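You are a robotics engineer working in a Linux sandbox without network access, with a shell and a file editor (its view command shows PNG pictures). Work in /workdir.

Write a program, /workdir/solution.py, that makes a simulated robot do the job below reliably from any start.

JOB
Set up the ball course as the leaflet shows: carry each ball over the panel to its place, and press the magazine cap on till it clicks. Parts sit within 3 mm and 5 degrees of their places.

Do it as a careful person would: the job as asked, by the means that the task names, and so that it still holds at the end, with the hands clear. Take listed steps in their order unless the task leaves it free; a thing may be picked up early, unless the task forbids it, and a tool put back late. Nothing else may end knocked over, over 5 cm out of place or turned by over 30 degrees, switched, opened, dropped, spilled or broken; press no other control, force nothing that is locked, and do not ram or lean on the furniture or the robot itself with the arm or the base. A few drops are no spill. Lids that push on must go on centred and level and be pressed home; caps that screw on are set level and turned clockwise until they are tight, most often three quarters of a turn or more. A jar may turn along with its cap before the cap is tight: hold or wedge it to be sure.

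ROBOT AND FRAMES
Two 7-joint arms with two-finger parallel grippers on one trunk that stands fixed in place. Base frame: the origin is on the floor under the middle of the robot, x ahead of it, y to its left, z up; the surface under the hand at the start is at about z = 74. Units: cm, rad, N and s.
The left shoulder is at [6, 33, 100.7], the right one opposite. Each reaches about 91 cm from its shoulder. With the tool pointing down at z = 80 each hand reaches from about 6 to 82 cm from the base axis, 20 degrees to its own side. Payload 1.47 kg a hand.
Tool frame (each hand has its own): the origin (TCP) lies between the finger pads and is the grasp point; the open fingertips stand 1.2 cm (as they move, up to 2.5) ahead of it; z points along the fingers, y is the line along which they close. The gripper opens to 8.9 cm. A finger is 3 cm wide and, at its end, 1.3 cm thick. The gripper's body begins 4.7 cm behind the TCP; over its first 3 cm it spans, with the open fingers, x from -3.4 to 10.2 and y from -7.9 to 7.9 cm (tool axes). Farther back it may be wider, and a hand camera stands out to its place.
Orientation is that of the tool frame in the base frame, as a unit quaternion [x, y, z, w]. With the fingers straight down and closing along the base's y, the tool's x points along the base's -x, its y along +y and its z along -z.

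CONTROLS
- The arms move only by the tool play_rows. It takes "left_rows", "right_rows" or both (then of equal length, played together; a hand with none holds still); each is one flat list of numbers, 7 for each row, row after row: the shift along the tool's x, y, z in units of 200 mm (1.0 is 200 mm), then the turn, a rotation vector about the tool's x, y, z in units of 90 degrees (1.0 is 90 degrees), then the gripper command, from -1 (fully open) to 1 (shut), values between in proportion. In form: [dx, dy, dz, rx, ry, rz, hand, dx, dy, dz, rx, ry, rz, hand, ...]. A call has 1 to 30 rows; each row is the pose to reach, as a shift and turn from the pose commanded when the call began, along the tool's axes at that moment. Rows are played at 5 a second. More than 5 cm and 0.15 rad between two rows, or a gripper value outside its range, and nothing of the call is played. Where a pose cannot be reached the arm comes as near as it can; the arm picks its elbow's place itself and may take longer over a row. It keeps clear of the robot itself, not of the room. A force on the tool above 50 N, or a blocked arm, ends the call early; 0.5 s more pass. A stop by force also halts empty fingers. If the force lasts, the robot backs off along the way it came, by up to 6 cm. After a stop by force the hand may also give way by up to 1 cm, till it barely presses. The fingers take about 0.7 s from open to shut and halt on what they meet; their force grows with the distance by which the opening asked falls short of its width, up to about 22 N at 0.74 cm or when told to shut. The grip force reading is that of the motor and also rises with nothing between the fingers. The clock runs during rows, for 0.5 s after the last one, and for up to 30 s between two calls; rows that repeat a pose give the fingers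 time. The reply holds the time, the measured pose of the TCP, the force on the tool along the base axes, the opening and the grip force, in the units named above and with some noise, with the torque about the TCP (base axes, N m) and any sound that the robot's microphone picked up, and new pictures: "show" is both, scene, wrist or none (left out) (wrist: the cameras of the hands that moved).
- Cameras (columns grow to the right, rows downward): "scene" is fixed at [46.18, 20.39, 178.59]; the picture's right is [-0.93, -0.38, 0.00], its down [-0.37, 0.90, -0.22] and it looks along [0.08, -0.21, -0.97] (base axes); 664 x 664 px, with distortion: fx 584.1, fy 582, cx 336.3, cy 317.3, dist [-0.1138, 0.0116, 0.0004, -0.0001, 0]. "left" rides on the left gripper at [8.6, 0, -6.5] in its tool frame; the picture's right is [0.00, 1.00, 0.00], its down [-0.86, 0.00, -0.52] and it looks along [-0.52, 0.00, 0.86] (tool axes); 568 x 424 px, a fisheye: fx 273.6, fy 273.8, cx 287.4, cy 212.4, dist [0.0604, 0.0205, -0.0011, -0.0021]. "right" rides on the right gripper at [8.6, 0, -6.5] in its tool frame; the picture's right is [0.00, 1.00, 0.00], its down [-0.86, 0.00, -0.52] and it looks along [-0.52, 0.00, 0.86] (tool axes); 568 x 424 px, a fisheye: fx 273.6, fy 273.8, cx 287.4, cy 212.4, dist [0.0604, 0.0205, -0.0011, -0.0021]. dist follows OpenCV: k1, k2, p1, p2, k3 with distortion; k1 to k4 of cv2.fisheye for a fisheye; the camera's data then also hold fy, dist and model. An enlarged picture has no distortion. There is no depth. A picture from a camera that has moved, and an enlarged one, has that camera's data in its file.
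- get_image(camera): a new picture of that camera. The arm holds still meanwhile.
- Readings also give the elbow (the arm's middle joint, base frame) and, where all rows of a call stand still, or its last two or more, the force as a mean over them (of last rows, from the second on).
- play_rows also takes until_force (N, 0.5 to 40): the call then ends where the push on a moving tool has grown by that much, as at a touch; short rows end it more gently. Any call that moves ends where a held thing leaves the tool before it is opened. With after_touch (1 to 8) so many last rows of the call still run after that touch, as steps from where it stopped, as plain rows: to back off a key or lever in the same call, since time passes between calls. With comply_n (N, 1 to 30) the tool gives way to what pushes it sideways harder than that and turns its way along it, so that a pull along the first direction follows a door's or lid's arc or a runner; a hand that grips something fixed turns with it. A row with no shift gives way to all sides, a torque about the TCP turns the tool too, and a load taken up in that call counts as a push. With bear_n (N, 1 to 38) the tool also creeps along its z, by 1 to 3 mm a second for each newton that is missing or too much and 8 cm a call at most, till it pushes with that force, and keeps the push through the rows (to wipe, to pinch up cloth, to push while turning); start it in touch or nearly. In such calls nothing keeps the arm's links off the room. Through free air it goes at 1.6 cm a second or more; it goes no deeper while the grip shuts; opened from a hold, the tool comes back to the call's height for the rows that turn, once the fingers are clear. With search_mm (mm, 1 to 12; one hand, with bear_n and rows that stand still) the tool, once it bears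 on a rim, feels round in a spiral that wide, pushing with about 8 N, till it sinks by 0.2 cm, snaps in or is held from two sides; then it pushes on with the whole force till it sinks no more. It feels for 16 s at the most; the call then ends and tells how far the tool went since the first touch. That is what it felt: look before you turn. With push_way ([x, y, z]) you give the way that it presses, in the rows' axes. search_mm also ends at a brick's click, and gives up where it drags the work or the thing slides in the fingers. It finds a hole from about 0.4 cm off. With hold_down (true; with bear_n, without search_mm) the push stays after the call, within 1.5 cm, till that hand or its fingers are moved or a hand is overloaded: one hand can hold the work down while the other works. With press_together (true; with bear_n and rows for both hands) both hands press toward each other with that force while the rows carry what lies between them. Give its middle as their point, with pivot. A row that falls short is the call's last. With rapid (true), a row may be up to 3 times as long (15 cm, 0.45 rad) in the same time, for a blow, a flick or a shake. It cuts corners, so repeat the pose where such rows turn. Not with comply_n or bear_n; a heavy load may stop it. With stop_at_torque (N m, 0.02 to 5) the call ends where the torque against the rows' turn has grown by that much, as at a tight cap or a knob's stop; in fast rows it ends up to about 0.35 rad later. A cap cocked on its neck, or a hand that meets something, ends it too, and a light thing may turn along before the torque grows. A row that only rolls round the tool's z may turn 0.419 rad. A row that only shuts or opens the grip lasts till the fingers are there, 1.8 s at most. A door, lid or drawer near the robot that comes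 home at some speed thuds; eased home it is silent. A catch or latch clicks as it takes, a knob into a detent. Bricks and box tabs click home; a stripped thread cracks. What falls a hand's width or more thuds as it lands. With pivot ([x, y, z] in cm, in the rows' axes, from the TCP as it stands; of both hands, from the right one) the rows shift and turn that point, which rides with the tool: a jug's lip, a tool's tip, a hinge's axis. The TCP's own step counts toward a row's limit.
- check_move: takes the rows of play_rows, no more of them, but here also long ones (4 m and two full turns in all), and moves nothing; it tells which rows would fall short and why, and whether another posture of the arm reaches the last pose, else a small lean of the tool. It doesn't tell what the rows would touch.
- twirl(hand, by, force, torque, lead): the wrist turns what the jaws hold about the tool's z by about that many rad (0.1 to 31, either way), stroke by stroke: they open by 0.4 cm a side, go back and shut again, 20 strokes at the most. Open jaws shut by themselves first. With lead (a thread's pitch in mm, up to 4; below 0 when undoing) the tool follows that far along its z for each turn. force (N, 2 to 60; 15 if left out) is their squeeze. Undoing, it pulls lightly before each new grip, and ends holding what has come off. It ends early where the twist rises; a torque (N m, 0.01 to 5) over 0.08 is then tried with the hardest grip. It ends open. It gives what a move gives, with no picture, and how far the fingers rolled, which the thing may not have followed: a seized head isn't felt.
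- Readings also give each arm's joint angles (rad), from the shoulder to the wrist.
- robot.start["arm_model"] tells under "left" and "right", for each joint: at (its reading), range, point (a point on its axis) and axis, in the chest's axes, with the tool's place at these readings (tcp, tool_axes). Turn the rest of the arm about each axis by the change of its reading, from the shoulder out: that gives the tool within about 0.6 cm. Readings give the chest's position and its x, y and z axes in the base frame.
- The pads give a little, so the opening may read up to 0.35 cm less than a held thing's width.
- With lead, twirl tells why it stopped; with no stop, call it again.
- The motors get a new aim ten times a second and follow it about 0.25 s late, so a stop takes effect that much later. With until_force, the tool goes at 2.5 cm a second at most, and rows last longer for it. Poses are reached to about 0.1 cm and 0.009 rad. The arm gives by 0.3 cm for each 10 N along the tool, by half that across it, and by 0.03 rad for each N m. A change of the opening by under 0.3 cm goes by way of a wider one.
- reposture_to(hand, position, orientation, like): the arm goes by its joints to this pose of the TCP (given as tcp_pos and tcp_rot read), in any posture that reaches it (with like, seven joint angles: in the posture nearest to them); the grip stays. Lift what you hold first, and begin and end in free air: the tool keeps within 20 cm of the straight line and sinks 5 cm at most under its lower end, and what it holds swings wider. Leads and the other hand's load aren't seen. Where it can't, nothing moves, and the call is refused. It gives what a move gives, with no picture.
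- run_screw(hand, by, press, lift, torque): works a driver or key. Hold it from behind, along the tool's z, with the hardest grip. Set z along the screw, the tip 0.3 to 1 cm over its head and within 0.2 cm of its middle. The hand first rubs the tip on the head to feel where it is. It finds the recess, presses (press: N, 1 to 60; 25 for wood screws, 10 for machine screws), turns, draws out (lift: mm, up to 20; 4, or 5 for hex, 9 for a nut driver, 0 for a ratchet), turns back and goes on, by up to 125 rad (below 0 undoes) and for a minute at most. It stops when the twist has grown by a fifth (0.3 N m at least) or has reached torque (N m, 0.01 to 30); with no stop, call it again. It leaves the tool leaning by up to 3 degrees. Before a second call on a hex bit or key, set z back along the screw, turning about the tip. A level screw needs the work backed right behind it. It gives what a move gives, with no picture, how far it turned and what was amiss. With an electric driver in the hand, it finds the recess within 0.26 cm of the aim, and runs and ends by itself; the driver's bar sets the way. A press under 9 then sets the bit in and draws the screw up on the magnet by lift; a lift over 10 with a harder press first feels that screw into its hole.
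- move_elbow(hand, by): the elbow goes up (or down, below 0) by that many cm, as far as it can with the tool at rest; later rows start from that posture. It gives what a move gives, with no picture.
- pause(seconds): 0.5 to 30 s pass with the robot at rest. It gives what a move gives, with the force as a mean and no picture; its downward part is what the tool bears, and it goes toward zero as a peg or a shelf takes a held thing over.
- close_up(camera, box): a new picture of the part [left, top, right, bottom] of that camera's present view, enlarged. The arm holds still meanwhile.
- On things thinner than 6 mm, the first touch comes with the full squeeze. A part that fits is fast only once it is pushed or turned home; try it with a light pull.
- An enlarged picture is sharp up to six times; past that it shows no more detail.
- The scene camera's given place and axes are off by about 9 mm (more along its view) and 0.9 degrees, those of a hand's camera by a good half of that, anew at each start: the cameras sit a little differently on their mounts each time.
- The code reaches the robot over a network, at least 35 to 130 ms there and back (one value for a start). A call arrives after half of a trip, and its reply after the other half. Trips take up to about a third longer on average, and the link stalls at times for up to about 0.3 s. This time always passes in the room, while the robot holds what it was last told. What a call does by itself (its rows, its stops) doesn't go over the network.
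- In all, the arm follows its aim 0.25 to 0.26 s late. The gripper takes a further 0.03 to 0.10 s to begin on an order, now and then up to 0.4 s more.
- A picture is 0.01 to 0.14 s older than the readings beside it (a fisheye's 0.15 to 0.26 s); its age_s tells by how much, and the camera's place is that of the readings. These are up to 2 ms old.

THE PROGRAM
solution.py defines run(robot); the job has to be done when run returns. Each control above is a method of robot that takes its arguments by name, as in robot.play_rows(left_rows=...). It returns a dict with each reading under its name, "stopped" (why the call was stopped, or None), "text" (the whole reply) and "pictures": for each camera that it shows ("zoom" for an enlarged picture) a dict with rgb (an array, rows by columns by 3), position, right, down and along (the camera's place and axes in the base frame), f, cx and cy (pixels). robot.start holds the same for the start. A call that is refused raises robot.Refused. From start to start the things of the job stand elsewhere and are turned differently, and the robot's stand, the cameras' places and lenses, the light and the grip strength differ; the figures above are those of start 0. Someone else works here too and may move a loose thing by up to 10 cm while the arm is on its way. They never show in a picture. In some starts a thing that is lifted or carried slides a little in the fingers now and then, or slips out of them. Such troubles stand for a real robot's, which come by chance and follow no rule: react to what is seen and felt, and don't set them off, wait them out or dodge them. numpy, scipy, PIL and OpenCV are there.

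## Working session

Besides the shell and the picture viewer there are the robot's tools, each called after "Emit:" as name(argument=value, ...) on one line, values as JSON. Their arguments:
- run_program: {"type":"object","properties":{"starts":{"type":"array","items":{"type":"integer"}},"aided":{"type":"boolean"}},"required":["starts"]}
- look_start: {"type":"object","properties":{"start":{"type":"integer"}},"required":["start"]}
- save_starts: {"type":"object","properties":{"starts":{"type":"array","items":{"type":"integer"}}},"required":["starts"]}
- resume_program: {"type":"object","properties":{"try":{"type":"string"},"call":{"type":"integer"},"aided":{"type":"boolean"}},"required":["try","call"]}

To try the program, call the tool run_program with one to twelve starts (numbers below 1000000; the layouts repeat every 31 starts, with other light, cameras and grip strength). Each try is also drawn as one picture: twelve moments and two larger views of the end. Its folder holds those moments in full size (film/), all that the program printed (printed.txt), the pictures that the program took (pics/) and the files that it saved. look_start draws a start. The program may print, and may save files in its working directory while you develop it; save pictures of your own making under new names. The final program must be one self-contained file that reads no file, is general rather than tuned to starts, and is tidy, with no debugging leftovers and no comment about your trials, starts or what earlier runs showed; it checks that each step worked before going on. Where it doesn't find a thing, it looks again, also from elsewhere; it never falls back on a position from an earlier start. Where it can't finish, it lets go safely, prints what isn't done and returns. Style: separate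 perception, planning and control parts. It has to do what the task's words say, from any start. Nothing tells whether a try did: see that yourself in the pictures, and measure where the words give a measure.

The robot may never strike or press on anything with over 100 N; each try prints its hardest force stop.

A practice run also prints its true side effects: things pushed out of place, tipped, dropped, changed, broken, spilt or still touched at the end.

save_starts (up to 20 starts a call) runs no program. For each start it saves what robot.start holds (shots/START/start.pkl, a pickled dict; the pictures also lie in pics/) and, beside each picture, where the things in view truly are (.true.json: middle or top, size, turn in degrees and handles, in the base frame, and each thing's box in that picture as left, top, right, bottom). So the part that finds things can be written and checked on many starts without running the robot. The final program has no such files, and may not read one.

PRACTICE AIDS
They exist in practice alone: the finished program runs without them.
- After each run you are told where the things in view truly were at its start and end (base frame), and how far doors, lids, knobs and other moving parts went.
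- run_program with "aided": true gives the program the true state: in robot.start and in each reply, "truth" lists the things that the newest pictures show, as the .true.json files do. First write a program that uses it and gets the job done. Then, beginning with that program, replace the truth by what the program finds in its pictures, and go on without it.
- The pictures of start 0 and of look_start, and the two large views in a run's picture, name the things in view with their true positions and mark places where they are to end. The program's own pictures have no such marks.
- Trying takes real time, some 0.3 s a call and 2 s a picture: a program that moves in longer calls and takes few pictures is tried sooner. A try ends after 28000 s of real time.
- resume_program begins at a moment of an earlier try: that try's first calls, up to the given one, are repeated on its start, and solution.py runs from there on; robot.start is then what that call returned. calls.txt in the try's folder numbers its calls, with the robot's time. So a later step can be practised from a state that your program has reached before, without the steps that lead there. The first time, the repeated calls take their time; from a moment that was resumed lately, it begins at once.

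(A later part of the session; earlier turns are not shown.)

```bash
cd /workdir && cat src/c_views.py src/d_find.py
```

```text
# ======================================================================================
# Perception
# ======================================================================================

class Camera:
    """What is learnt about one camera: how it sits on its mount, and how its data differ from the arm's."""

    def __init__(self, name):
        self.name = name
        self.fault = Pose()
        self.offsets = []
        self.table_colour = None

    def note(self, given, tool):
        expected = tool @ CAMERA_MOUNT
        self.offsets.append(np.r_[expected.p - given.p, rotvec(expected.R @ given.R.T)])

    def true_pose(self, given):
        if self.offsets:
            offset = np.mean(self.offsets, axis=0)
            given = Pose(given.p + offset[:3], from_rotvec(offset[3:]) @ given.R)
        return given @ self.fault


class View:
    """A picture with its camera. A hand's view also knows where its own fingers and the other hand were."""

    def __init__(self, picture, camera, tool=None, opening=OPEN, other_hand=None):
        self.camera, self.lens, self.rgb = camera, picture, picture["rgb"]
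        axes = np.column_stack([picture["right"], picture["down"], picture["along"]])
        self.given = Pose(picture["position"], Rotation.from_matrix(axes).as_matrix())
        self.smooth = cv2.GaussianBlur(self.rgb.astype(np.float32), (0, 0), 0.7)
        self.f, self.size = picture["f"], np.array(self.rgb.shape[1::-1])
        self.tool, self.opening, self.plain = tool, opening, picture.get("dist") is not None
        self.hand = None
        if tool is not None:
            camera.note(self.given, tool)
            self.hand = join([fingers(opening), box((-3, 3), (-8.7, 8.7), (-9, -4.7))]).placed(tool)
            self.screens = join([self.hand, other_hand])
        self.cache = {}

    @property
    def pose(self):
        return self.camera.true_pose(self.given)

    def project(self, points):
        """The pixels at which points of the base frame show."""
        local = self.pose.inverse()(points)
        x, y, z = local[..., 0], local[..., 1], local[..., 2]
        k = self.lens.get("dist")
        if k is not None and self.lens["model"] == "fisheye":
            r = np.hypot(x, y) + 1e-9
            t = np.arctan2(r, z)
            scale = np.where(t < 1.25, t * np.polyval([*k[3::-1], 1], t * t), 9.0) / r
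            u, v = x * scale, y * scale
        else:
            u, v = x / np.maximum(z, 1e-3), y / np.maximum(z, 1e-3)
            if k is not None:
                r2 = np.minimum(u * u + v * v, 2.0)
                scale = np.polyval([k[4], k[1], k[0], 1], r2)
                u, v = (u * scale + 2 * k[2] * u * v + k[3] * (r2 + 2 * u * u),
                        v * scale + 2 * k[3] * u * v + k[2] * (r2 + 2 * v * v))
        return np.stack([self.lens["cx"] + self.f * u, self.lens["cy"] + self.lens.get("fy", self.f) * v], -1)

    def framed(self, pixels, margin=3):
        return ((pixels > margin) & (pixels < self.size - 1 - margin)).all(-1)

    def sees(self, points):
        seen = self.framed(self.project(points))
        return seen if self.hand is None else seen & ~self.screens.hides(points, self.pose.p, grow=0.12)

    def room_mask(self):
        """1 where the picture shows the room, 0 on its border, its dark corners and the hand's own fingers."""
        mask = np.zeros(self.rgb.shape[:2], np.uint8)
        mask[1:-1, 1:-1] = 1
        if self.lens.get("model") == "fisheye":
            rows, columns = np.indices(mask.shape)
            mask[np.hypot(columns - self.lens["cx"], rows - self.lens["cy"]) > 1.1 * self.f] = 0
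        if self.hand is not None:
            for i in range(len(self.hand.centre)):
                pixels = self.project(Solids(*(field[i:i + 1] for field in self.hand)).skin(2.0))
                cv2.fillConvexPoly(mask, cv2.convexHull(np.clip(pixels, -3000, 3000).astype(np.int32)), 0)
        return cv2.erode(mask, np.ones((5, 5)))

    def slopes(self, blur):
        """The picture's change along its rows and its columns, over about that many pixels, without soft shading."""
        blur = max(1, round(blur))
        if blur not in self.cache:
            soft = cv2.GaussianBlur(self.smooth, (0, 0), 0.8 * blur) - cv2.GaussianBlur(self.smooth, (0, 0), 3 * blur)
            self.cache[blur] = [cv2.Sobel(soft, -1, *order, scale=blur / 8) for order in ((1, 0), (0, 1))]
        return self.cache[blur]

    def scale_at(self, point):
        """Pixels for each cm."""
        return self.f / np.linalg.norm(point - self.pose.p)

    @staticmethod
    def sample(image, pixels):
        pixels = np.clip(pixels, -9, 9999).astype(np.float32)
        return cv2.remap(image, pixels[..., 0], pixels[..., 1], cv2.INTER_LINEAR, borderMode=cv2.BORDER_REPLICATE)

    def plan_view(self, frame, half, per_cm):
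        """The picture's brightness laid out on the xy plane of a frame, and where that plane is in the picture."""
        x, y = (np.arange(-round(h * per_cm), round(h * per_cm) + 1) / per_cm for h in half)
        pixels = self.project(frame(np.stack(np.meshgrid(x, y, [0], indexing="ij"), -1)[:, :, 0]))
        blur = max(0.3, 0.4 * self.scale_at(frame.p) / per_cm)
        return self.sample(cv2.GaussianBlur(self.smooth.mean(-1), (0, 0), blur), pixels), self.framed(pixels)


class Matches(NamedTuple):
    """Edge points of a model (in its own frame) and the picture's edges that were found for them."""
    view: View
    point: np.ndarray
    pixel: np.ndarray
    normal: np.ndarray
    tolerance: float
    sought: int


def visible_edges(thing, pose, view, blockers=None):
    """The thing's edge points that the view shows, with their pixels and the edges' normals there."""
    eye = pose.inverse()(view.pose.p)
    edges = thing.outline(eye)
    edges = edges.where(view.sees(pose(edges.point)))
    if thing.cover is not None:
        edges = edges.where(~thing.cover.hides(edges.point, eye))
    if blockers is not None:
        edges = edges.where(~blockers.hides(pose(edges.point), view.pose.p))
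    pixel, ahead, outside = (view.project(pose(edges.point + 0.01 * way)) for way in (0, edges.tangent, edges.outward))
    normal = unit(ahead - pixel)[:, ::-1] * [1, -1]
    return edges, pixel, normal * np.where(((outside - pixel) * normal).sum(1) < 0, -1, 1)[:, None]


def slide_to_edges(thing, pose, views, blockers, slack, axes=(X, Y)):
    """Shifts the pose along two axes, by up to `slack` cm, till the pictures' edges lie best on the thing's.

    Returns how strong they are there, and the pose.
    """
    step = np.clip(3 / min(view.scale_at(pose.p) for view in views), 0.08, 0.22)
    steps = step * np.arange(-round(slack / step), round(slack / step) + 1)
    shifts = np.array(list(itertools.product(steps, steps))) @ np.array(axes)
    votes, voters = -1e-6 * np.linalg.norm(shifts, axis=1), 20
    for view in views:
        edges, pixel, normal = visible_edges(thing, pose, view, blockers)
        if len(pixel):
            few = slice(None, None, 1 + len(pixel) // 70)
            pixels = view.project(pose(edges.point[few])[:, None] + shifts)
            du, dv = (view.sample(slope, pixels) for slope in view.slopes(0.64 * step * view.scale_at(pose.p)))
            nu, nv, change = normal[few, 0, None, None], normal[few, 1, None, None], edges.change[few, None]
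            across, along = nu * du + nv * dv, nu * dv - nv * du
            strength = np.where(change.any(-1), (across * change).sum(-1) - abs((along * change).sum(-1)),
                                np.linalg.norm(across, axis=-1) - np.linalg.norm(along, axis=-1))
            votes, voters = votes + np.tanh(np.maximum(strength, 0) / 5).sum(0), voters + len(strength)
    return votes.max() / voters, pose.shifted(shifts[votes.argmax()])


def match_edges(thing, pose, view, reach, blockers=None):
    """Seeks each visible edge point of the thing in the picture, up to `reach` cm across its edge."""
    edges, pixel, normal = visible_edges(thing, pose, view, blockers)
    if not len(pixel):
        return Matches(view, edges.point, pixel, normal, 1.0, 0)
    span, along = max(2, round(reach * view.scale_at(pose.p))), normal[:, ::-1] * [1, -1]
    steps = np.arange(-span - 5, span + 5.1, 0.5)
    across = pixel[:, None] + steps[:, None] * normal[:, None]
    before, middle, after = (view.sample(view.smooth, across + s * along[:, None]) for s in (-1.5, 0, 1.5))
    profile = (before + middle + after) / 3
    slope, steps = profile[:, 2:] - profile[:, :-2], steps[1:-1]
    signed = np.einsum("nsc,nc->ns", slope, edges.change)
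    strength = np.where(edges.change.any(1)[:, None], np.maximum(signed, 0), np.linalg.norm(slope, axis=-1))
    crosswise = np.linalg.norm(after - before, axis=-1)[:, 1:-1] / 3

    inner = strength[:, 1:-1]
    peak = (inner >= strength[:, :-2]) & (inner > strength[:, 2:]) & (abs(steps[1:-1]) <= span)
    peak &= inner > np.maximum(3, 1.3 * cv2.blur(strength, (21, 1))[:, 1:-1])
    peak &= crosswise[:, 1:-1] < 0.6 * np.linalg.norm(slope, axis=-1)[:, 1:-1]
    merit = peak * np.sqrt(inner) * np.exp(-(steps[1:-1] / span) ** 2)
    best, row = merit.argmax(1) + 1, np.arange(len(pixel))
    a, b, c = (strength[row, best + i] for i in (-1, 0, 1))
    shift = steps[best] + 0.25 * (a - c) / np.minimum(a - 2 * b + c, -1e-6)
    found = peak.any(1)
    return Matches(view, edges.point[found], (pixel + shift[:, None] * normal)[found], normal[found],
                   max(0.5, span / 5), len(pixel))


def edge_errors(matches, pose):
    return ((matches.view.project(pose(matches.point)) - matches.pixel) * matches.normal).sum(1)


class Spread(NamedTuple):
    """How far a pose may be off: cm along and degrees about three axes."""
    shift: tuple
    swing: tuple
    axes: np.ndarray = np.eye(3)

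    def stiffness(self):
        reaches = self.shift, np.radians(self.swing)
        return block_diag(*(self.axes / np.square(reach) @ self.axes.T for reach in reaches))


ON_LEVEL = Spread((1, 1, 0.001), (0.01, 0.01, 10))
STANDING = Spread((1, 1, 0.01), (0.25, 0.25, 10))
FREE = Spread((1, 1, 1), (5, 5, 5))
ON_MOUNT = Spread((0.7, 0.7, 0.7), (0.9, 0.9, 0.9))


def adjust(all_matches, pose, stiffness, cameras=(), rounds=4):
    """Moves the pose, and the given cameras on their mounts, till the matched edges meet."""
    start, count = pose, 6 * (1 + len(cameras))
    stiffness = block_diag(stiffness, *[ON_MOUNT.stiffness()] * len(cameras))
    for _ in range(rounds):
        moved = [np.r_[pose.p - start.p, rotvec(pose.R @ start.R.T)]]
        moved += [np.r_[c.fault.p, rotvec(c.fault.R)] for c in cameras]
        normal_matrix, gradient = stiffness, stiffness @ np.concatenate(moved)
        for m in all_matches:
            points, eye = pose(m.point), m.view.pose
            pixels = m.view.project(points + 0.01 * np.vstack([np.zeros(3), np.eye(3)])[:, None])
            error = ((pixels[0] - m.pixel) * m.normal).sum(1) / m.tolerance
            pull = ((pixels[1:] - pixels[0]) * m.normal).sum(-1).T / (0.01 * m.tolerance)
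            jacobian = np.zeros((len(points), count))
            jacobian[:, :6] = np.hstack([pull, np.cross(points - pose.p, pull)])
            if m.view.camera in cameras:
                i = 6 + 6 * cameras.index(m.view.camera)
                jacobian[:, i:i + 6] = -np.hstack([pull @ eye.R, np.cross(points - eye.p, pull) @ eye.R])
            weighted = jacobian.T / (1 + error ** 2)
            normal_matrix, gradient = normal_matrix + weighted @ jacobian, gradient + weighted @ error
        step = -np.linalg.solve(normal_matrix, gradient).reshape(-1, 6)
        pose = Pose(pose.p + step[0, :3], from_rotvec(step[0, 3:]) @ pose.R)
        for camera, s in zip(cameras, step[1:]):
            camera.fault = camera.fault @ Pose(s[:3], from_rotvec(s[3:]))
    return pose


def fit(thing, pose, views, spread=FREE, reaches=(0.5, 0.3, 0.15, 0.08), blockers=None):
    """Refines a pose on the thing's edges. Returns it with the share of the edge points that it explains."""
    spin = pose.R[:, thing.round_about]
    stiffness = spread.stiffness() + block_diag(np.zeros((3, 3)), 1e6 * spin @ spin.T)
    for reach in reaches:
        matches = [match_edges(thing, pose, view, reach, blockers) for view in views]
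        pose = adjust(matches, pose, stiffness)
    tolerance = 0.04 if len(views) == 1 else 0.07
    explained = sum((abs(edge_errors(m, pose)) < max(1.0, tolerance * m.view.scale_at(pose.p))).sum() for m in matches)
    return pose, explained / max(sum(m.sought for m in matches), 25)


def rough_panel(views):
    """Finds the panel to within a few cm by its stripes. Returns its pose and the share of it that shows stripes."""
    per_cm, best = 3, (None, 0.0)
    for yaw in range(-40, 41, 8):
        frame = Pose((55, 0, TABLE + Panel.TOP), turn(Z, yaw))
        stripes = 0
        for view in views:
            grey, framed = view.plan_view(frame, (40, 55), per_cm)
            grey = np.log(grey + 10)
            wave = (grey - cv2.blur(grey, (2 * per_cm, 1))) * np.exp(1j * np.pi * np.arange(grey.shape[1]) / per_cm)
            energy = np.hypot(*(cv2.GaussianBlur(part, (0, 0), 1.5 * per_cm) for part in (wave.real, wave.imag)))
            stripes = np.maximum(stripes, ramp(energy, 0.03, 0.12) * framed)
        share = cv2.blur(stripes, (34 * per_cm + 1, 16 * per_cm + 1))
        i, j = np.unravel_index(share.argmax(), share.shape)
        if share[i, j] > best[1]:
            best = Pose(frame((i / per_cm - 40, j / per_cm - 55, -Panel.TOP)), frame.R), float(share[i, j])
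    return best


def panel_in_view(view, guess):
    """The panel's pose as one uncalibrated view shows it, and how well the edges fit."""
    per_cm, slack, best = 5, 7, (-1.0, guess)
    x, y = np.meshgrid(*(np.arange(-h * per_cm, h * per_cm + 1) / per_cm for h in (10, 20)), indexing="ij")
    template = cv2.GaussianBlur(PANEL.brightness(x, y).astype(np.float32), (0, 0), 1.2)
    for yaw in np.arange(-9, 9.1, 1.5):
        frame = Pose(guess((0, 0, Panel.TOP)), guess.R @ turn(Z, yaw))
        grey, _ = view.plan_view(frame, (10 + slack, 20 + slack), per_cm)
        _, score, _, (j, i) = cv2.minMaxLoc(cv2.matchTemplate(grey, template, cv2.TM_CCOEFF_NORMED))
        if score > best[0]:
            best = score, Pose(frame((i / per_cm - slack, j / per_cm - slack, -Panel.TOP)), frame.R)
    trials = [fit(PANEL, best[1] @ Pose(slip * Y), [view], Spread((1, 1, 1), (1, 1, 3)), (0.6, 0.4, 0.25, 0.15, 0.08))
              for slip in (0, -2, 2)]
    return max(trials, key=lambda trial: trial[1])


def calibrate(views, guess):
    """Finds the panel's pose and each camera's place on its mount from views of the panel.

    Returns the pose and the views that agree with it.
    """
    matches = []
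    for view in views:
        pose, share = panel_in_view(view, guess)
        if share > 0.45:
            matches.append(match_edges(PANEL, pose, view, 0.08))
    cameras = list({m.view.camera: None for m in matches})
    pose, stiffness = guess, ON_LEVEL._replace(shift=(5, 5, 0.001)).stiffness()
    for tolerance in (30, 8, 2):
        pose = adjust([m._replace(tolerance=tolerance) for m in matches], pose, stiffness, cameras)
    pose = adjust([match_edges(PANEL, pose, m.view, 0.08) for m in matches], pose, stiffness, cameras)
    return pose, [m.view for m in matches if np.median(abs(edge_errors(m, pose))) < 1.0]



# The hue, its width and the least saturation of each strong colour.
HUES = {"red": (2, 14, 0.5), "orange": (27, 11, 0.55), "yellow": (53, 15, 0.35), "green": (136, 30, 0.4),
        "azure": (203, 12, 0.2), "blue": (224, 11, 0.38)}
COLOURS = (*HUES, "black", "white", "grey", "beige")


def colour_fits(image, table_colour):
    """For each of the colours, a map of how well each pixel fits it when judged against the table."""
    hue, saturation, value = cv2.split(cv2.cvtColor(image / np.float32(table_colour), cv2.COLOR_RGB2HSV))
    bright = min(1.2, 240 / table_colour.max())
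    lit, neutral = ramp(value, 0.2, 0.35), 1 - ramp(saturation, 0.15, 0.3)
    hues = [(1 - ramp(abs(wrap(hue - middle)), 0.6 * width, 1.2 * width)) * ramp(saturation, 0.6 * least, 1.2 * least)
            for middle, width, least in HUES.values()]
    black = 1 - ramp(value, 0.3, 0.45)
    white = ramp(value, 0.22 + 0.7 * bright, bright + 0.03)
    grey = ramp(value, 0.3, 0.45) * (1 - ramp(value, 0.8, 0.95))
    beige = (1 - ramp(abs(hue - 42), 15, 30)) * ramp(saturation, 0.04, 0.1)
    beige *= ramp(value, 0.4, 0.55) * (1 - ramp(value, 1.0, 1.1))
    return [*(fits * lit for fits in hues), black, white * neutral, grey * neutral, beige * neutral]


def colour_maps(view, panel):
    """For each pixel of the view: how well it fits each colour, and lastly whether it shows the room."""
    if "colours" not in view.cache:
        points = panel(grid(np.arange(-20, 21, 1.5), np.arange(-45, 41, 1.5), [0]))
        points = points[PANEL.solids.placed(panel).distance(points) > 2]
        points = points[view.sees(points)]
        if len(points) > 250 or view.camera.table_colour is None:
            view.camera.table_colour = np.median(view.sample(view.smooth, view.project(points)[None])[0], axis=0)
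        room = view.room_mask()
        maps = [*colour_fits(view.smooth, view.camera.table_colour), room]
        view.cache["colours"] = (255 * np.stack(maps, -1) * room[..., None]).astype(np.uint8)
    return view.cache["colours"]


def colours_at(views, panel, points):
    """The mean fit of each colour at the points, over the views that show them."""
    total = np.zeros((*points.shape[:-1], len(COLOURS) + 1), np.float32)
    for view in views:
        u, v = np.moveaxis(np.clip(view.project(points).round(), 0, view.size - 1).astype(int), -1, 0)
        total += colour_maps(view, panel)[v, u]
    return total[..., :-1] / np.maximum(total[..., -1:], 255 * min(2, len(views)))


class Sighting(NamedTuple):
    """A fitted pose, with the share of the thing's edges that show there and how well its colours agree."""
    pose: Pose
    edges: float
    colours: float

    @property
    def score(self):
        return self.edges * max(self.colours, 0.1) ** 0.5

    @property
    def plausible(self):
        """Good enough where the thing is expected."""
        return self.edges > 0.45 or self.edges > 0.25 and self.colours > 0.6

    @property
    def sure(self):
        """Good enough where it is not."""
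        enough = (0.5, 0.25), (0.4, 0.5), (0.25, 0.7)
        return any(self.edges > edges and self.colours > colours for edges, colours in enough)


class Table:
    """Where everything was last seen. A thing in a hand, or one that is lost, has no entry."""

    def __init__(self, panel, poses=()):
        self.panel, self.poses = panel, {PANEL: panel, **dict(poses)}

    def solids(self, without=()):
        return join(thing.solids.placed(pose) for thing, pose in self.poses.items() if thing not in without)

    def with_thing(self, thing, pose):
        return Table(self.panel, {**self.poses, thing: pose})

    def levels(self, point):
        """The heights at which a part may rest there: several near a rack's edge, or if a rack is not known."""
        levels = [0.0]
        for carrier in (PANEL, PARTS_RACK, BALL_RACK):
            half = carrier.BASE.half[0]
            outside = (abs(self.poses[carrier].inverse()(point)) - half)[:2].max() if carrier in self.poses else 0.0
            if outside < -1.0:
                return [2 * half[2]]
            if outside < 1.0:
                levels.append(2 * half[2])
        return levels

    def crowded(self, thing, pose, room=-0.1):
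        """Tells whether the thing would stick so deep in another one that its middle has less than that room."""
        return self.solids(without=[thing]).distance(pose(thing.solids.centre)).min() < room

    def shows(self, thing, view):
        """Tells whether enough of the thing's edges would be in the view to miss it there."""
        pose = self.poses[thing]
        edges = visible_edges(thing, pose, view, self.solids(without=[thing, TUBE]))[0]
        return len(edges.point) > 0.6 * len(thing.outline(pose.inverse()(view.pose.p)).point)

    def examine(self, thing, guesses, views, slack, spread=ON_LEVEL, axes=(X, Y), reaches=None):
        """Fits the thing near the best of some poses, and tells how well its edges and colours show there."""
        blockers = self.solids(without=[thing, TUBE])
        trials = [slide_to_edges(thing, pose, views, blockers, slack, axes) for pose in guesses]
        reaches = reaches or (thing.reaches if all(view.plain for view in views) else (0.15, 0.12, 0.1, 0.08))
        pose, edges = fit(thing, max(trials, key=lambda trial: trial[0])[1], views, spread, reaches, blockers)
        colours = sum(weight * colours_at(views, self.panel, pose(points))[:, COLOURS.index(colour)].mean()
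                      for colour, weight, points in thing.marks)
        return Sighting(pose, float(edges), float(colours))

    def examine_held(self, thing, grip, views):
        """Like examine, for a thing between the fingers of the first view's hand.

        It may have slid along the pads and swung about their middle.
        """
        tool, pads = views[0].tool, Pose(tip_reach(views[0].opening) / 2 * Z)
        spread = Spread((0.5, 0.05, 0.5), (0.4, 4, 0.4), tool.R)
        kept = self.examine(thing, [tool @ grip], views, 0, spread)
        swings = (0,) if isinstance(thing, Ball) else (0, -3, 3, -6, 6, -10, 10, -14, 14, -19, 19, -25, 25)
        guesses = [tool @ pads @ Pose(R=turn(Y, swing)) @ pads.inverse() @ grip for swing in swings]
        slid = self.examine(thing, guesses, views, 1.3, spread, tool.R.T[::2])
        if max(kept.edges, slid.edges) < 0.65:
            farther = [guess.shifted(way * tool.axis) for guess in guesses for way in (-2.4, 2.4)]
            slid_far = self.examine(thing, farther, views, 1.3, spread, tool.R.T[::2])
            slid = slid_far if slid_far.edges > slid.edges else slid
        return slid if slid.edges > max(kept.edges + 0.1, 0.4) else kept

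    def colour_of(self, view, points):
        """Tells black and red from a ball that is neither."""
        fits = dict(zip(COLOURS, colours_at([view], self.panel, points).mean(0)))
        return "red" if fits["red"] > 0.4 else "black" if fits["black"] > 0.5 else "white"


def is_lying(thing, pose):
    return not isinstance(thing, Ball) and abs(pose.axis[2]) < 0.7


def is_reversed(cap, view):
    """Tells whether a close view shows the cap's hollow where its pose would have its top, or the other way round."""
    top_expected = cap.inverse()(view.pose.p)[2] > CAP.middle[2]
    rim = match_edges(CapRim(), cap @ CAP.upside_down if top_expected else cap, view, 0.08)
    return len(rim.point) > 0.4 * rim.sought if top_expected else len(rim.point) < 0.1 * rim.sought


def propped(thing, pose):
    """Poses like this one, but with a side or an end of the thing resting on something."""
    lying = is_lying(thing, pose)
    if thing is PLATE:
        hinges = [turn(Z, yaw) @ pose.R[:, 0] for yaw in range(0, 180, 45 if lying else 180)]
    else:
        hinges = [unit(np.cross(pose.axis, Z))] if lying else []
    middle = Pose(pose(thing.middle))
    poses = [middle @ Pose(R=turn(hinge, pitch)) @ middle.inverse() @ pose
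             for hinge in hinges for pitch in range(-40, 41, 8)]
    return [p.shifted((lowest(pose, [thing.solids]) - lowest(p, [thing.solids])) * Z) for p in poses]


class Search:
    """Seeks things in a patch of the table: first by their colours, level by level, then by their edges."""
    STEP = 0.5

    def __init__(self, table, views, middle, half):
        self.table, self.views, self.layers = table, views, {}
        x, y = (m + np.arange(-h, h + 0.01, self.STEP) for m, h in zip(middle, half))
        self.floor = grid(x, y, [TABLE]).reshape(len(x), len(y), 3)
        self.on_panel = self.covered_by(PANEL.BASE.placed(table.panel))

    def covered_by(self, solids):
        return solids.distance(self.floor.reshape(-1, 3) + 0.25 * Z).reshape(self.floor.shape[:2]) < 0

    def open_floor(self):
        """Where a part can lie: in front of the wall, and not in the leaflet or the binder."""
        free = self.floor[..., 0] < 95
        for thing in {LEAFLET, BINDER} & set(self.table.poses):
            free &= ~self.covered_by(box(*np.transpose(thing.solids.bounds())).placed(self.table.poses[thing]))
        return free

    def layer(self, height):
        """The colours that the views show at that height over the patch."""
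        level = round(max(height, 0) / self.STEP)
        if level not in self.layers:
            colours = colours_at(self.views, self.table.panel, self.floor + level * self.STEP * Z)
            self.layers[level] = np.ascontiguousarray(np.moveaxis(colours, -1, 0))
        return self.layers[level]

    def colour_score(self, thing, rest):
        """For each place in the patch, how well the thing's marks agree with the colours if it rests there."""
        total, (rows, columns) = np.zeros(self.floor.shape[:2], np.float32), self.floor.shape[:2]
        for colour, weight, points in thing.marks:
            for x, y, z in rest(points):
                i, j = round(x / self.STEP), round(y / self.STEP)
                source = self.layer(z)[COLOURS.index(colour), max(i, 0):max(rows + i, 0), max(j, 0):max(columns + j, 0)]
                total[max(-i, 0):, max(-j, 0):][:source.shape[0], :source.shape[1]] += weight / len(points) * source
        return total

    def guesses(self, thing, rests):
        """For a few places where the colours speak for the thing, the poses among these rests that suit them best."""
        scores = np.array([self.colour_score(thing, rest) * ~self.on_panel for rest in rests])
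        if thing in PARTS and self.on_panel.any():
            scores += [self.colour_score(thing, rest.shifted(Panel.TOP * Z)) * self.on_panel for rest in rests]
        best, places = scores.max(0) * (self.open_floor() if thing in PARTS else 1), []
        tops = np.argwhere((best >= cv2.dilate(best, np.ones((9, 9)))) & (best > max(0.1, 0.3 * best.max())))
        for i, j in sorted(tops, key=lambda at: -best[tuple(at)])[:30]:
            window = np.s_[max(i - 4, 0):i + 5, max(j - 4, 0):j + 5]
            nearby, floor = scores[(..., *window)].reshape(len(rests), -1), self.floor[window].reshape(-1, 3)
            poses = [rests[k].shifted(floor[nearby[k].argmax()]) for k in np.argsort(-nearby.max(1))[:thing.trials]]
            if thing in PARTS:
                poses = [pose.shifted(level * Z) for pose in poses for level in self.table.levels(pose(thing.middle))]
            if len(places) < 5 and not all(self.table.crowded(thing, pose) for pose in poses):
                places.append(poses)
        return places

    def sight(self, thing, poses):
        """Fits the thing near the best of the poses. With views enough, a part may also lean or sit a little higher."""
        level = self.table.examine(thing, poses, self.views, 2.42 if len(poses) < 6 else 1.54)
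        if thing not in PARTS or len(self.views) < 3 or level.edges < 0.15:
            return level
        guesses = [level.pose, *propped(thing, level.pose)]
        free = self.table.examine(thing, guesses, self.views, 0.66, FREE, reaches=(0.9, 0.6, *thing.reaches))
        rise = lowest(free.pose, [thing.solids]) - lowest(level.pose, [thing.solids])
        best = free if free.edges > 1.2 * level.edges and -0.3 < rise < 1.0 else level
        if thing is PLATE and is_lying(thing, best.pose):
            flipped = self.table.examine(thing, [best.pose @ thing.upside_down], self.views, 0)
            return flipped if flipped.colours > best.colours else best
        return best

    def find(self, thing, hints=()):
        """The thing's pose, or None where it does not show well enough. Hints are poses to try first."""
        best = None
        seeds = (poses for rests in thing.rests for poses in self.guesses(thing, rests))
        for poses in itertools.chain(([hint] for hint in hints), seeds):
            sighting = self.sight(thing, poses)
            impossible = isinstance(thing, Ball) and self.table.crowded(thing, sighting.pose, 0.7)
            if sighting.sure and not impossible and (best is None or sighting.score > best.score):
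                best = sighting
            if best and best.edges > 0.6 and best.colours > 0.35:
                break
        return best and best.pose
```

```bash
cd /workdir && cat src/e_kin.py src/f_plan.py
```

```text
# ======================================================================================
# Planning
# ======================================================================================

SHOULDERS = {"left": np.array([6, 33, 100.7]), "right": np.array([6, -33, 100.7])}
SIDES = {"left": 1, "right": -1}
DOWNWARD = np.diag([1.0, -1.0, -1.0])
WRIST_BACK, WRIST_OFFSET, ARM_SPAN = 24.7, 7.6, 63.5
MOST_TWIST = 125
MOST_COST = 30.0


def other(side):
    return "left" if side == "right" else "right"


def stance(position, yaw, tilt=0.0, roll=0.0):
    """A tool pose. The camera is on the yaw side; with tilt the fingers point that way, raising the camera."""
    return Pose(position, turn(Z, yaw) @ turn(X, roll) @ turn(Y, -tilt) @ DOWNWARD)


def stance_of(side, pose, twist=0.0):
    """Position, yaw, tilt and roll of a tool pose, with the yaw nearest to the given twist of the wrist."""
    yaw, roll, pitch = Rotation.from_matrix(pose.R @ DOWNWARD).as_euler("ZXY", degrees=True)
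    about = azimuth(pose.p - SHOULDERS[side]) + twist
    return np.r_[pose.p, about + wrap(yaw - about), -pitch, roll]


def wrist_of(side, position, axis):
    """Where the forearm ends when the arm is stretched toward a tool at this position with this z axis."""
    hub = position - WRIST_BACK * axis
    inward = SHOULDERS[side] - hub
    return hub + WRIST_OFFSET * unit(inward - (inward * axis).sum(-1, keepdims=True) * axis)


def reach_left(side, position, axis):
    """How many cm the arm has to spare there."""
    distance = np.linalg.norm(wrist_of(side, position, axis) - SHOULDERS[side], axis=-1)
    return np.minimum(ARM_SPAN - distance, (distance - 13) / 2)


def drawn_in(side, pose):
    """The pose, brought toward the shoulder as far as it takes to reach it."""
    inward = unit((SHOULDERS[side] - pose.p) * [1, 1, 0])
    for _ in range(40):
        if reach_left(side, pose.p, pose.axis) > 1:
            break
        pose = pose.shifted(inward)
    return pose


def leaned(side, pose):
    """The pose, leaned away from the shoulder as far as it takes to reach it."""
    lean = turn(unit(np.cross(pose.p - SHOULDERS[side], Z)), 1)
    for _ in range(30):
        if reach_left(side, pose.p, pose.axis) > 0.5:
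            break
        pose = Pose(pose.p, lean @ pose.R)
    return drawn_in(side, pose) if reach_left(side, pose.p, pose.axis) < 0 else pose


def viewpoint(target, yaw, tilt, distance):
    """The tool pose from which the hand's camera faces the target."""
    camera = stance((0, 0, 0), yaw, tilt) @ CAMERA_MOUNT
    return stance(target - distance * camera.axis - camera.p, yaw, tilt)


def parking(side):
    return stance((30, 46 * SIDES[side], 110), 0, 10)


def sweep(corners, step, swing):
    """Poses through a list of stances, at most `step` cm and `swing` degrees apart, slowing down at each."""
    stances = []
    for a, b in zip(corners, corners[1:]):
        effort = max(np.linalg.norm(b[:3] - a[:3]) / step, abs(b[3:] - a[3:]).sum() / swing)
        if effort > 0.5:
            pace = np.r_[0.5, np.ones(int(np.ceil(effort)) - 1), 0.5]
            stances += [a + share * (b - a) for share in np.cumsum(pace) / pace.sum()]
        elif effort > 0.02:
            stances.append(b)
    return [stance(s[:3], *s[3:]) for s in stances or corners[-1:]]


class Seat(NamedTuple):
    """Where the hand is to leave a thing.

    `depth` is how far above that the thing comes clear of its holder, `push` how hard to push it there,
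    `by_way_of` lists points that it has to pass over, and `sides` the hands that may bring it.
    """
    thing: Thing
    pose: Pose
    depth: float
    push: float
    by_way_of: tuple = ()
    sides: tuple = tuple(SIDES)


def on_level(thing, pose):
    """A seat on the table or on a rack."""
    return Seat(thing, pose, 0.6, 3.0) if isinstance(thing, Ball) else Seat(thing, pose, 2.0, 6.0)


class Step(NamedTuple):
    """A step of the leaflet: the thing's place on its carrier, and how far it is to fall there from the hand."""
    thing: Thing
    carrier: Thing
    place: Pose
    depth: float
    push: float
    fall: float = 0.0

    def target(self, table):
        return table.poses[self.carrier] @ self.place

    def seat(self, table):
        over_panel = (table.panel(2 * Y),) if isinstance(self.thing, Ball) else ()
        return Seat(self.thing, self.target(table) @ Pose(self.fall * Z), self.depth, self.push, over_panel)

    def is_done(self, table, cm=0.35, degrees=4.5):
        known = self.thing in table.poses and self.carrier in table.poses
        return known and is_at(self.thing, table.poses[self.thing], self.target(table), cm, degrees)


def is_at(thing, pose, target, cm, degrees):
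    lean = 0 if isinstance(thing, Ball) else angle_between(pose.axis, target.axis)
    return np.linalg.norm(pose(thing.middle) - target(thing.middle)) < cm and lean < degrees


def in_tube(ball, layer):
    height = (2 * layer + 1) * Ball.RADIUS
    return Step(ball, TUBE, Pose(height * Z), 0.6, 0.0, Tube.HEIGHT + 1.4 - height)


def on_stand(ball, stand):
    return Step(ball, stand, Pose((stand.height + np.sqrt(Ball.RADIUS ** 2 - Stand.HOLLOW ** 2)) * Z), 0.6, 3.0)


def in_socket(thing, mouth, depth=Panel.SOCKET_DEPTH):
    return Step(thing, PANEL, Pose(mouth - depth * Z), depth, 8.0)


STEPS = (in_socket(PLATE, Panel.GUIDE_MOUTH, Panel.GUIDE_MOUTH[2] - Panel.TOP),
         in_socket(TUBE, Panel.TUBE_MOUTH),
         in_tube(BLACK, 0), in_tube(WHITE, 1), in_tube(RED, 2),
         Step(CAP, TUBE, Pose((Tube.HEIGHT - Cap.SKIRT) * Z), Cap.SKIRT, 20.0),
         in_socket(SHORT_STAND, Panel.NEAR_MOUTH), in_socket(TALL_STAND, Panel.FAR_MOUTH),
         on_stand(ORANGE, SHORT_STAND), on_stand(GREEN, TALL_STAND))


def open_steps(table):
    return [step for step in STEPS if not step.is_done(table)]


class Stop(NamedTuple):
    """A tool pose at which to take or leave a thing, how wide the fingers open there and how much room they have."""
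    cost: float
    tool: Pose
    opening: float
    gap: float


class Transfer(NamedTuple):
    """Which hand is to carry a thing, the thing's width between its fingers, and where it takes and leaves it."""
    cost: float
    side: str
    width: float
    pick: Stop
    place: Stop

    @property
    def roomy(self):
        return self.pick.gap > 0.45


def spins(step):
    return [Pose(R=turn(Z, yaw)) for yaw in range(0, 360, step)]


class Hold(NamedTuple):
    """A tool pose in a thing's frame, the thing's width between the fingers there, and what speaks against it."""
    tool: Pose
    width: float
    drawback: float


def hold(frame, width, bite, tilt=0.0, aside=0.0, drawback=0.0):
    """The hold from above a frame whose origin lies `bite` behind the fingertips and `aside` off the pads' middle."""
    return Hold(frame @ stance(0 * Z, 0, tilt) @ Pose((-aside, 0, bite - tip_reach(width))), width, drawback)


def by_top_edge(along, tilt=0.0):
    return hold(Pose((along, 0, Plate.HEIGHT - 1.2)), Plate.width, 1.8, tilt, drawback=0.4 * abs(along))


def by_top(thing, tilt):
    """The usual hold on a round part. The fingertips stay above the cap's lower edge however the hand is tilted."""
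    if thing is CAP:
        height = 0.35 + 0.85 * np.sin(np.radians(abs(tilt)))
        return hold(Pose(height * Z), thing.width, 0, tilt, -0.7 * np.clip(tilt / 15, -1, 1))
    if thing is TUBE:
        return hold(Pose((thing.HEIGHT - 1.8) * Z), thing.width, 1.6, tilt)
    return hold(Pose(thing.handle), thing.width, 1.3, tilt)


def holds_of(thing):
    """The ways to hold a thing, and the turns that leave the thing as it is."""
    tilts = (0, 7, 14, 21, 30, 40, 50, 60, 70, 80, 90, -10, -25, -45, -60, -75, -90)
    if isinstance(thing, Ball):
        return ([hold(Pose(), thing.width, 0.9)],
                [spin @ Pose(R=turn(Y, -tilt) @ turn(X, roll)) for spin in spins(10)
                 for tilt in (0, 6, 12, 18, 25, 32, 40, -10) for roll in (0, -11, 11)])
    if thing is PLATE:
        pinches = [by_top_edge(along, tilt) for along in (0, 2.5, -2.5) for tilt in (0, 10, 20, -10, -20)]
        spans = [hold(Pose((along, 0, thing.HEIGHT / 2), turn(X, roll)), thing.HEIGHT, bite, drawback=3 - 20 * bite)
                 for along in (3.2, -3.2, 4.6, -4.6, 1.8, -1.8) for roll in (90, -90) for bite in (0.15, 0.0)]
        return pinches + spans, spins(180)
    if thing is CAP:
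        upright = [by_top(thing, tilt) for tilt in (0, 6, 12, 18, 24, 30, 36, -8, -16)]
        upturned = [way._replace(tool=thing.upside_down @ way.tool) for way in upright]
        on_edge = [hold(Pose(thing.handle), thing.width, 1.0, tilt) for tilt in (60, 70, 80, 90, -45, -60, -75)]
        return upright + upturned + on_edge, spins(10)
    holds = [by_top(thing, tilt) for tilt in tilts]
    if isinstance(thing, Stand):
        holds += [hold(Pose(thing.handle, turn(X, roll)), thing.CUP_HEIGHT, -0.95, drawback=3.0) for roll in (90, -90)]
        holds += [hold(Pose(1.4 * Z, DOWNWARD), 2 * thing.STEM, 1.3, tilt) for tilt in (0, 10, 20, 30, 40, -10)]
    return holds, spins(10)


def forearm(side, tool):
    """Roughly the room that the forearm takes."""
    wrist = wrist_of(side, tool.p, tool.axis)
    return cylinder(5.5, (-4, 25)).placed(Pose(wrist, aligning(Z, SHOULDERS[side] - wrist)))


def raised(tool, body, level):
    """The tool pose, lifted till no part of the body is below the level."""
    return tool.shifted(max(0.0, level - lowest(tool, body)) * Z)


class Room:
    """What the hand has to keep clear of. At CRUISE it clears whatever may stand loose on the table."""
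    CRUISE = TABLE + 15.0
    FAR = 2.0

    def __init__(self, table, without=None, more=()):
        self.clouds = [pose(thing.skin) for thing, pose in table.poses.items() if thing is not without] + list(more)
        self.lows, self.highs = np.array([(cloud.min(0), cloud.max(0)) for cloud in self.clouds]).swapaxes(0, 1)

    def gaps(self, side, tool, body):
        """How far the body (a list of solids in the tool frame) and the forearm keep from each thing and the table."""
        return self.gaps_of([part.placed(tool) for part in body] + [forearm(side, tool)])

    def gaps_of(self, all_solids):
        """Like gaps, for a list of solids in the base frame."""
        gaps = np.full(len(self.clouds) + 1, self.FAR)
        for solids in all_solids:
            low, high = solids.bounds()
            gaps[-1] = min(gaps[-1], 2 * (low[2] - TABLE))
            low, high = low - self.FAR, high + self.FAR
            for i in np.flatnonzero(((self.highs > low) & (self.lows < high)).all(1)):
                near = self.clouds[i][((self.clouds[i] > low) & (self.clouds[i] < high)).all(1)]
                gaps[i] = solids.distance(near).min(initial=gaps[i])
        return gaps

    def flight(self, side, tools, body, level=CRUISE):
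        """A clear route over the given tool poses, on which the body stays at this level or higher."""
        best = (-np.inf, None)
        for height in np.arange(level, max(level + 1, self.CRUISE + 19), 1.5):
            route = [leaned(side, raised(tool, body, height)) for tool in tools]
            samples = sweep([stance_of(side, tool) for tool in route], 3.0, 15.0)
            gap = min(self.gaps(side, tool, body).min() for tool in samples)
            if gap > best[0] + 0.1:
                best = gap, route
            if gap >= self.FAR:
                break
        return best[1]


def posture_costs(side, tools, rise):
    """How awkward each pose is for the arm, which must be able to rise from it; infinite where it cannot be taken."""
    position, axes = np.array([tool.p for tool in tools]), np.array([tool.R for tool in tools])
    spare = np.minimum(*(reach_left(side, position + lift * Z, axes[:, :, 2]) for lift in (0, rise)))
    outward, heading = position - SHOULDERS[side], np.cross(Z, axes[:, :, 1])
    twist = abs(wrap(np.degrees(np.arctan2(heading[:, 1], heading[:, 0]) - np.arctan2(outward[:, 1], outward[:, 0]))))
    tilt = np.degrees(np.arccos(np.clip(-axes[:, 2, 2], -1, 1)))
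    roll = np.degrees(np.arcsin(np.clip(abs(axes[:, 2, 1]), 0, 1)))
    crossing = ramp(-SIDES[side] * position[:, 1], 12, 40)
    costs = (1 - ramp(spare, 0.5, 5)) ** 2 + 1.5 * (twist / MOST_TWIST) ** 3 + tilt / 40 + roll / 15 + crossing
    return np.where((spare > 0.5) & (twist < MOST_TWIST) & (tilt < 92) & (roll < 25), costs, np.inf)


def best_stop(room, side, tools, rise, openings, bound=MOST_COST, drawbacks=0.0):
    """The best of some tool poses, if it costs less than the bound. `openings` lists (cost, opening) to choose from."""
    best, costs = None, posture_costs(side, tools, rise) + drawbacks
    bodies = [[HAND_BODY, fingers(opening)] for _, opening in openings]
    for rank, i in enumerate(np.argsort(costs)):
        if costs[i] >= bound or best and rank > 50 * best.cost:
            break
        for (extra, opening), body in zip(openings, bodies):
            if costs[i] + extra < bound:
                gaps = room.gaps(side, tools[i], body)
                total = costs[i] + extra + 3 * ((1 - gaps / room.FAR) ** 2).sum()
                if gaps.min() > 0.15 and total < bound:
                    best, bound = Stop(total, tools[i], opening, gaps.min()), total - 0.1
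    return best


def plan_transfer(table, seat, refused=(), any_roomy=False):
    """Chooses the arm and the tool poses that take a thing to its seat, or returns None.

    `refused` lists sides and tool poses that have turned out not to work. With `any_roomy` the search ends
    at the first plan that leaves the fingers room.
    """
    thing, start = seat.thing, table.poses[seat.thing]
    room, (holds, turns), best = Room(table, thing), holds_of(thing), None
    lifting_gap = room.gaps_of([thing.solids.placed(start.shifted(3.5 * Z))]).min()
    if isinstance(thing, Ball):
        start = Pose(start.p)

    def stop(side, pose, way, rise, openings, bound, drawback=0.0):
        tools = [pose @ spin @ way for spin in turns]
        failed = [any(side == hand and tool.near(tried, 1.0, 20) for hand, tried in refused) for tool in tools]
        return best_stop(room, side, tools, rise, openings, bound, drawback + np.where(failed, np.inf, 0.0))

    for (way, width, drawback), side in itertools.product(holds, seat.sides):
        bound = best.cost if best else MOST_COST
        narrow, usual, wide = np.minimum(width + np.array([1.2, 1.5, 2.4]), OPEN)
        pick = stop(side, start, way, 4.0, [(0, wide), (0.8, narrow)], bound, drawback)
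        place = pick and stop(side, seat.pose, way, seat.depth + 2, [(0, usual)], bound - pick.cost)
        if place:
            best = Transfer(pick.cost + place.cost, side, width, pick._replace(gap=min(pick.gap, lifting_gap)), place)
            if any_roomy and best.roomy:
                break
    return best


def takes_two_hands(thing, pose):
    """Tells whether the thing lies so that the hand that picks it up cannot seat it."""
    return is_lying(thing, pose) if thing is PLATE else not isinstance(thing, Ball) and pose.axis[2] < -0.7


def plan_meeting(table, thing, refused):
    """The seat in mid-air to which a hand best lifts the fallen plate or an upturned part, to hand it over."""
    seats = []
    for side, sign in SIDES.items():
        middle = Pose((46, 0, 100), turn(X, 90 * sign)) if thing is PLATE else Pose((46, 0, 109), DOWNWARD)
        seats.append(Seat(thing, middle @ Pose(-thing.middle), 0.0, 0.0, sides=(side,)))
    return min(seats, key=lambda seat: plan.cost if (plan := plan_transfer(table, seat, refused)) else np.inf)


def held_out(thing, side, tool, grip):
    """The pose in which a hand holds a thing out to the other one, top first and so that the fingers can cross."""
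    sign = SIDES[side]
    if thing is PLATE:
        return stance(tool.p, 0, 0, -45 * sign)
    return squared_up(thing, stance(tool.p, -90 * sign, 90, -45 * sign), grip, Pose(tool.p, turn(X, 90 * sign)))


def plan_takeover(table, seat, side, held, holder):
    """Where a hand takes a thing by its top, across the fingers at `holder`, and the stop that then seats it."""
    thing, turns = seat.thing, holds_of(seat.thing)[1]

    def merit(tool):
        return np.linalg.norm(tool.p - holder.p) + tool.R[0, 0] - 20 * abs(tool.R[:, 1] @ holder.R[:, 1])

    for tilt in (0, 10, -10, 20, -20, 30):
        ways = [by_top_edge(along, tilt) for along in (2.5, -2.5)] if thing is PLATE else [by_top(thing, tilt)]
        tool = max((held @ spin @ way.tool for spin in turns for way in ways), key=merit)
        seating = [seat.pose @ spin @ held.inverse() @ tool for spin in turns]
        if stop := best_stop(Room(table), side, seating, seat.depth + 2, [(0, thing.width + 1.5)]):
            return tool, stop
    return None, None


def will_have_room(table, step, refused):
    """Tells whether the hand will get at the step's thing easily once the steps before it are done."""
    for earlier in itertools.takewhile(lambda other_step: other_step is not step, STEPS):
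        if not earlier.is_done(table):
            table = table.with_thing(earlier.thing, earlier.target(table))
    plan = plan_transfer(table, step.seat(table), refused, any_roomy=True)
    return plan is not None and plan.roomy


def free_spots(table, thing, radius):
    """A few places on the bare table, beside or in front of the panel, that lie that far from everything else."""
    spots = table.panel(grid(np.arange(radius - 23, 7, 2), np.arange(-44, 39, 2), [0]))
    room = np.minimum(table.solids(without=[thing]).distance(spots + Z), 10) - 0.01 * abs(spots[:, 1])
    chosen = []
    for spot in spots[np.argsort(-room)][:np.count_nonzero(room > radius)]:
        if len(chosen) < 3 and all(np.linalg.norm(spot - taken) > 15 for taken in chosen):
            chosen.append(spot)
    return chosen


def stopovers(table, thing, refused):
    """Seats on the bare table that a hand can take the thing to: upright or, if it lies, lying another way round."""
    lying = is_lying(thing, table.poses[thing])
    poses = [thing.rests[0][0].shifted(spot) for spot in free_spots(table, thing, 5)]
    poses += [rest.shifted(spot) for spot in free_spots(table, thing, 8) for rest in thing.rests[-1][::6] if lying]
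    for seat in (on_level(thing, pose) for pose in poses):
        plan = plan_transfer(table, seat, refused, any_roomy=True)
        if plan and (plan.roomy or lying):
            yield seat


def plan_clearing(table, refused):
    """A seat on the bare table for a thing that would be hard to get at in its turn or is in another's way, or None."""
    steps = [step for step in STEPS if step.thing in table.poses and not step.is_done(table, 2.0, 20)
             and not takes_two_hands(step.thing, table.poses[step.thing])]
    for number, step in enumerate(steps):
        if will_have_room(table, step, refused):
            continue
        for mover in steps[number:]:
            if mover.thing is not PLATE and table.poses[mover.thing].near(table.poses[step.thing], 14, 360):
                for seat in stopovers(table, mover.thing, refused):
                    after = table.with_thing(mover.thing, seat.pose)
                    if all(will_have_room(after, helped, refused) for helped in (step, mover)):
                        return seat
    return None


def plan_watch(table, side, seat, holder):
    """Yields, best first, where the free hand may stand to see a thing from the side while the other hand seats it."""
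    arm = join([join([HAND_BODY, fingers(seat.thing.width)]).placed(holder), forearm(other(side), holder)])
    room = Room(table, more=[arm._replace(half=arm.half + 4.0).skin(3.0)])
    screens = join([table.solids(without=[TUBE]), arm])
    points = seat.pose(seat.thing.skin[::7]) + 0.5 * seat.depth * Z
    tools, drawbacks = [], []
    for bearing, slant in itertools.product(range(0, 360, 15), (52, 62)):
        sight, facing = turn(Z, bearing) @ turn(Y, -slant) @ -Z, stance((0, 0, 0), bearing, slant + 9)
        tool = facing.shifted(points.mean(0) - 30 * sight - facing(CAMERA_MOUNT.p))
        tool = raised(tool, [HAND_BODY, fingers(OPEN)], Room.CRUISE)
        hidden = screens.hides(points, tool(CAMERA_MOUNT.p)).mean()
        cramped = 1 - ramp(np.linalg.norm(wrist_of(side, tool.p, tool.axis) - SHOULDERS[side]), 20, 32)
        tools.append(tool)
        drawbacks.append(4 * hidden + 3 * (1 - abs(sight @ holder.R[:, 1])) + 3 * cramped)
    while stop := best_stop(room, side, tools, 0.0, [(0, OPEN)], drawbacks=np.array(drawbacks)):
        yield stop.tool
        drawbacks = np.where([tool.near(stop.tool, 10, 20) for tool in tools], np.inf, drawbacks)


def plan_press(table):
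    """The arm, and the tool pose that sets its shut fingertips on the middle of the cap."""
    top, room = table.poses[CAP](Cap.HEIGHT * Z), Room(table, CAP)
    tools = [stance(top, yaw, tilt) @ Pose((1.55 if tilt else 0, 0, -tip_reach(0)))
             for yaw in range(0, 360, 15) for tilt in (0, 8, 16, 24, 32)]
    stops = {side: best_stop(room, side, tools, 3.0, [(0, 0.0)]) for side in SIDES}
    side = min(SIDES, key=lambda side: stops[side].cost if stops[side] else np.inf)
    return side, stops[side]


def clamped(thing, grip):
    """The pose in the tool frame that the closing fingers give a thing: centred and square between the pads."""
    if not isinstance(thing, Ball):
        normal = grip.R[:, 1] if thing is PLATE and abs(grip.R[1, 1]) > 0.7 else grip.axis
        grip = Pose(R=aligning(normal, normal * (Y if abs(normal[1]) > 0.7 else X + Z))) @ grip
    return grip.shifted(-grip(thing.handle) * Y)


def following(thing, tool, before, after):
    """The tool pose, turned no more than need be, that stands to the thing at `after` as `tool` did at `before`."""
    return squared_up(thing, tool, tool.inverse() @ before, after)


def squared_up(thing, tool, grip, goal):
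    """The tool pose nearest to the given one that puts the held thing at the goal."""
    held = tool @ grip
    if isinstance(thing, Ball):
        correction = np.eye(3)
    elif thing is PLATE:
        correction = max((goal.R @ spin.R @ held.R.T for spin in spins(180)), key=np.trace)
    else:
        correction = aligning(held.axis, goal.axis)
    return Pose(goal.p - correction @ tool.R @ grip.p, correction @ tool.R)


def plan_place(table, seat, side, grip, planned):
    """The stop that seats a thing as it now sits in the fingers, or None. The planned one is kept if it still does."""
    room, kept = Room(table, seat.thing), squared_up(seat.thing, planned.tool, grip, seat.pose)
    in_reach = reach_left(side, kept.p + seat.depth * Z, kept.axis) > -0.3
    if in_reach and room.gaps(side, kept, [HAND_BODY, fingers(planned.opening)]).min() > 0:
        return planned._replace(tool=kept)
    way = Pose(-grip.p @ DOWNWARD, DOWNWARD) if isinstance(seat.thing, Ball) else grip.inverse()
    tools = [seat.pose @ spin @ way for spin in holds_of(seat.thing)[1]]
    return best_stop(room, side, tools, seat.depth + 1, [(0, planned.opening)])


def lead_in(seat, goal):
    """The tool poses that lead a thing from just over its holder into it; the tool seats it at `goal`.

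    The plate goes in with one corner first, and leans that on its guide while the other corner follows.
    """
    if seat.thing is not PLATE:
        return [goal.shifted((seat.depth + z) * Z) for z in (0.4, -0.5)]
    corner, lean = -6 * X, turn(Y, -4)
    path = [Pose(corner + (x, 0, seat.depth + z), lean) @ Pose(-corner)
            for x, z in ((0.17, 0.4), (0.17, -0.5), (-0.16, -0.5), (-0.12, -1.3))]
    return [seat.pose @ pose @ seat.pose.inverse() @ goal for pose in (*path, Pose((seat.depth - 1.3) * Z))]
```

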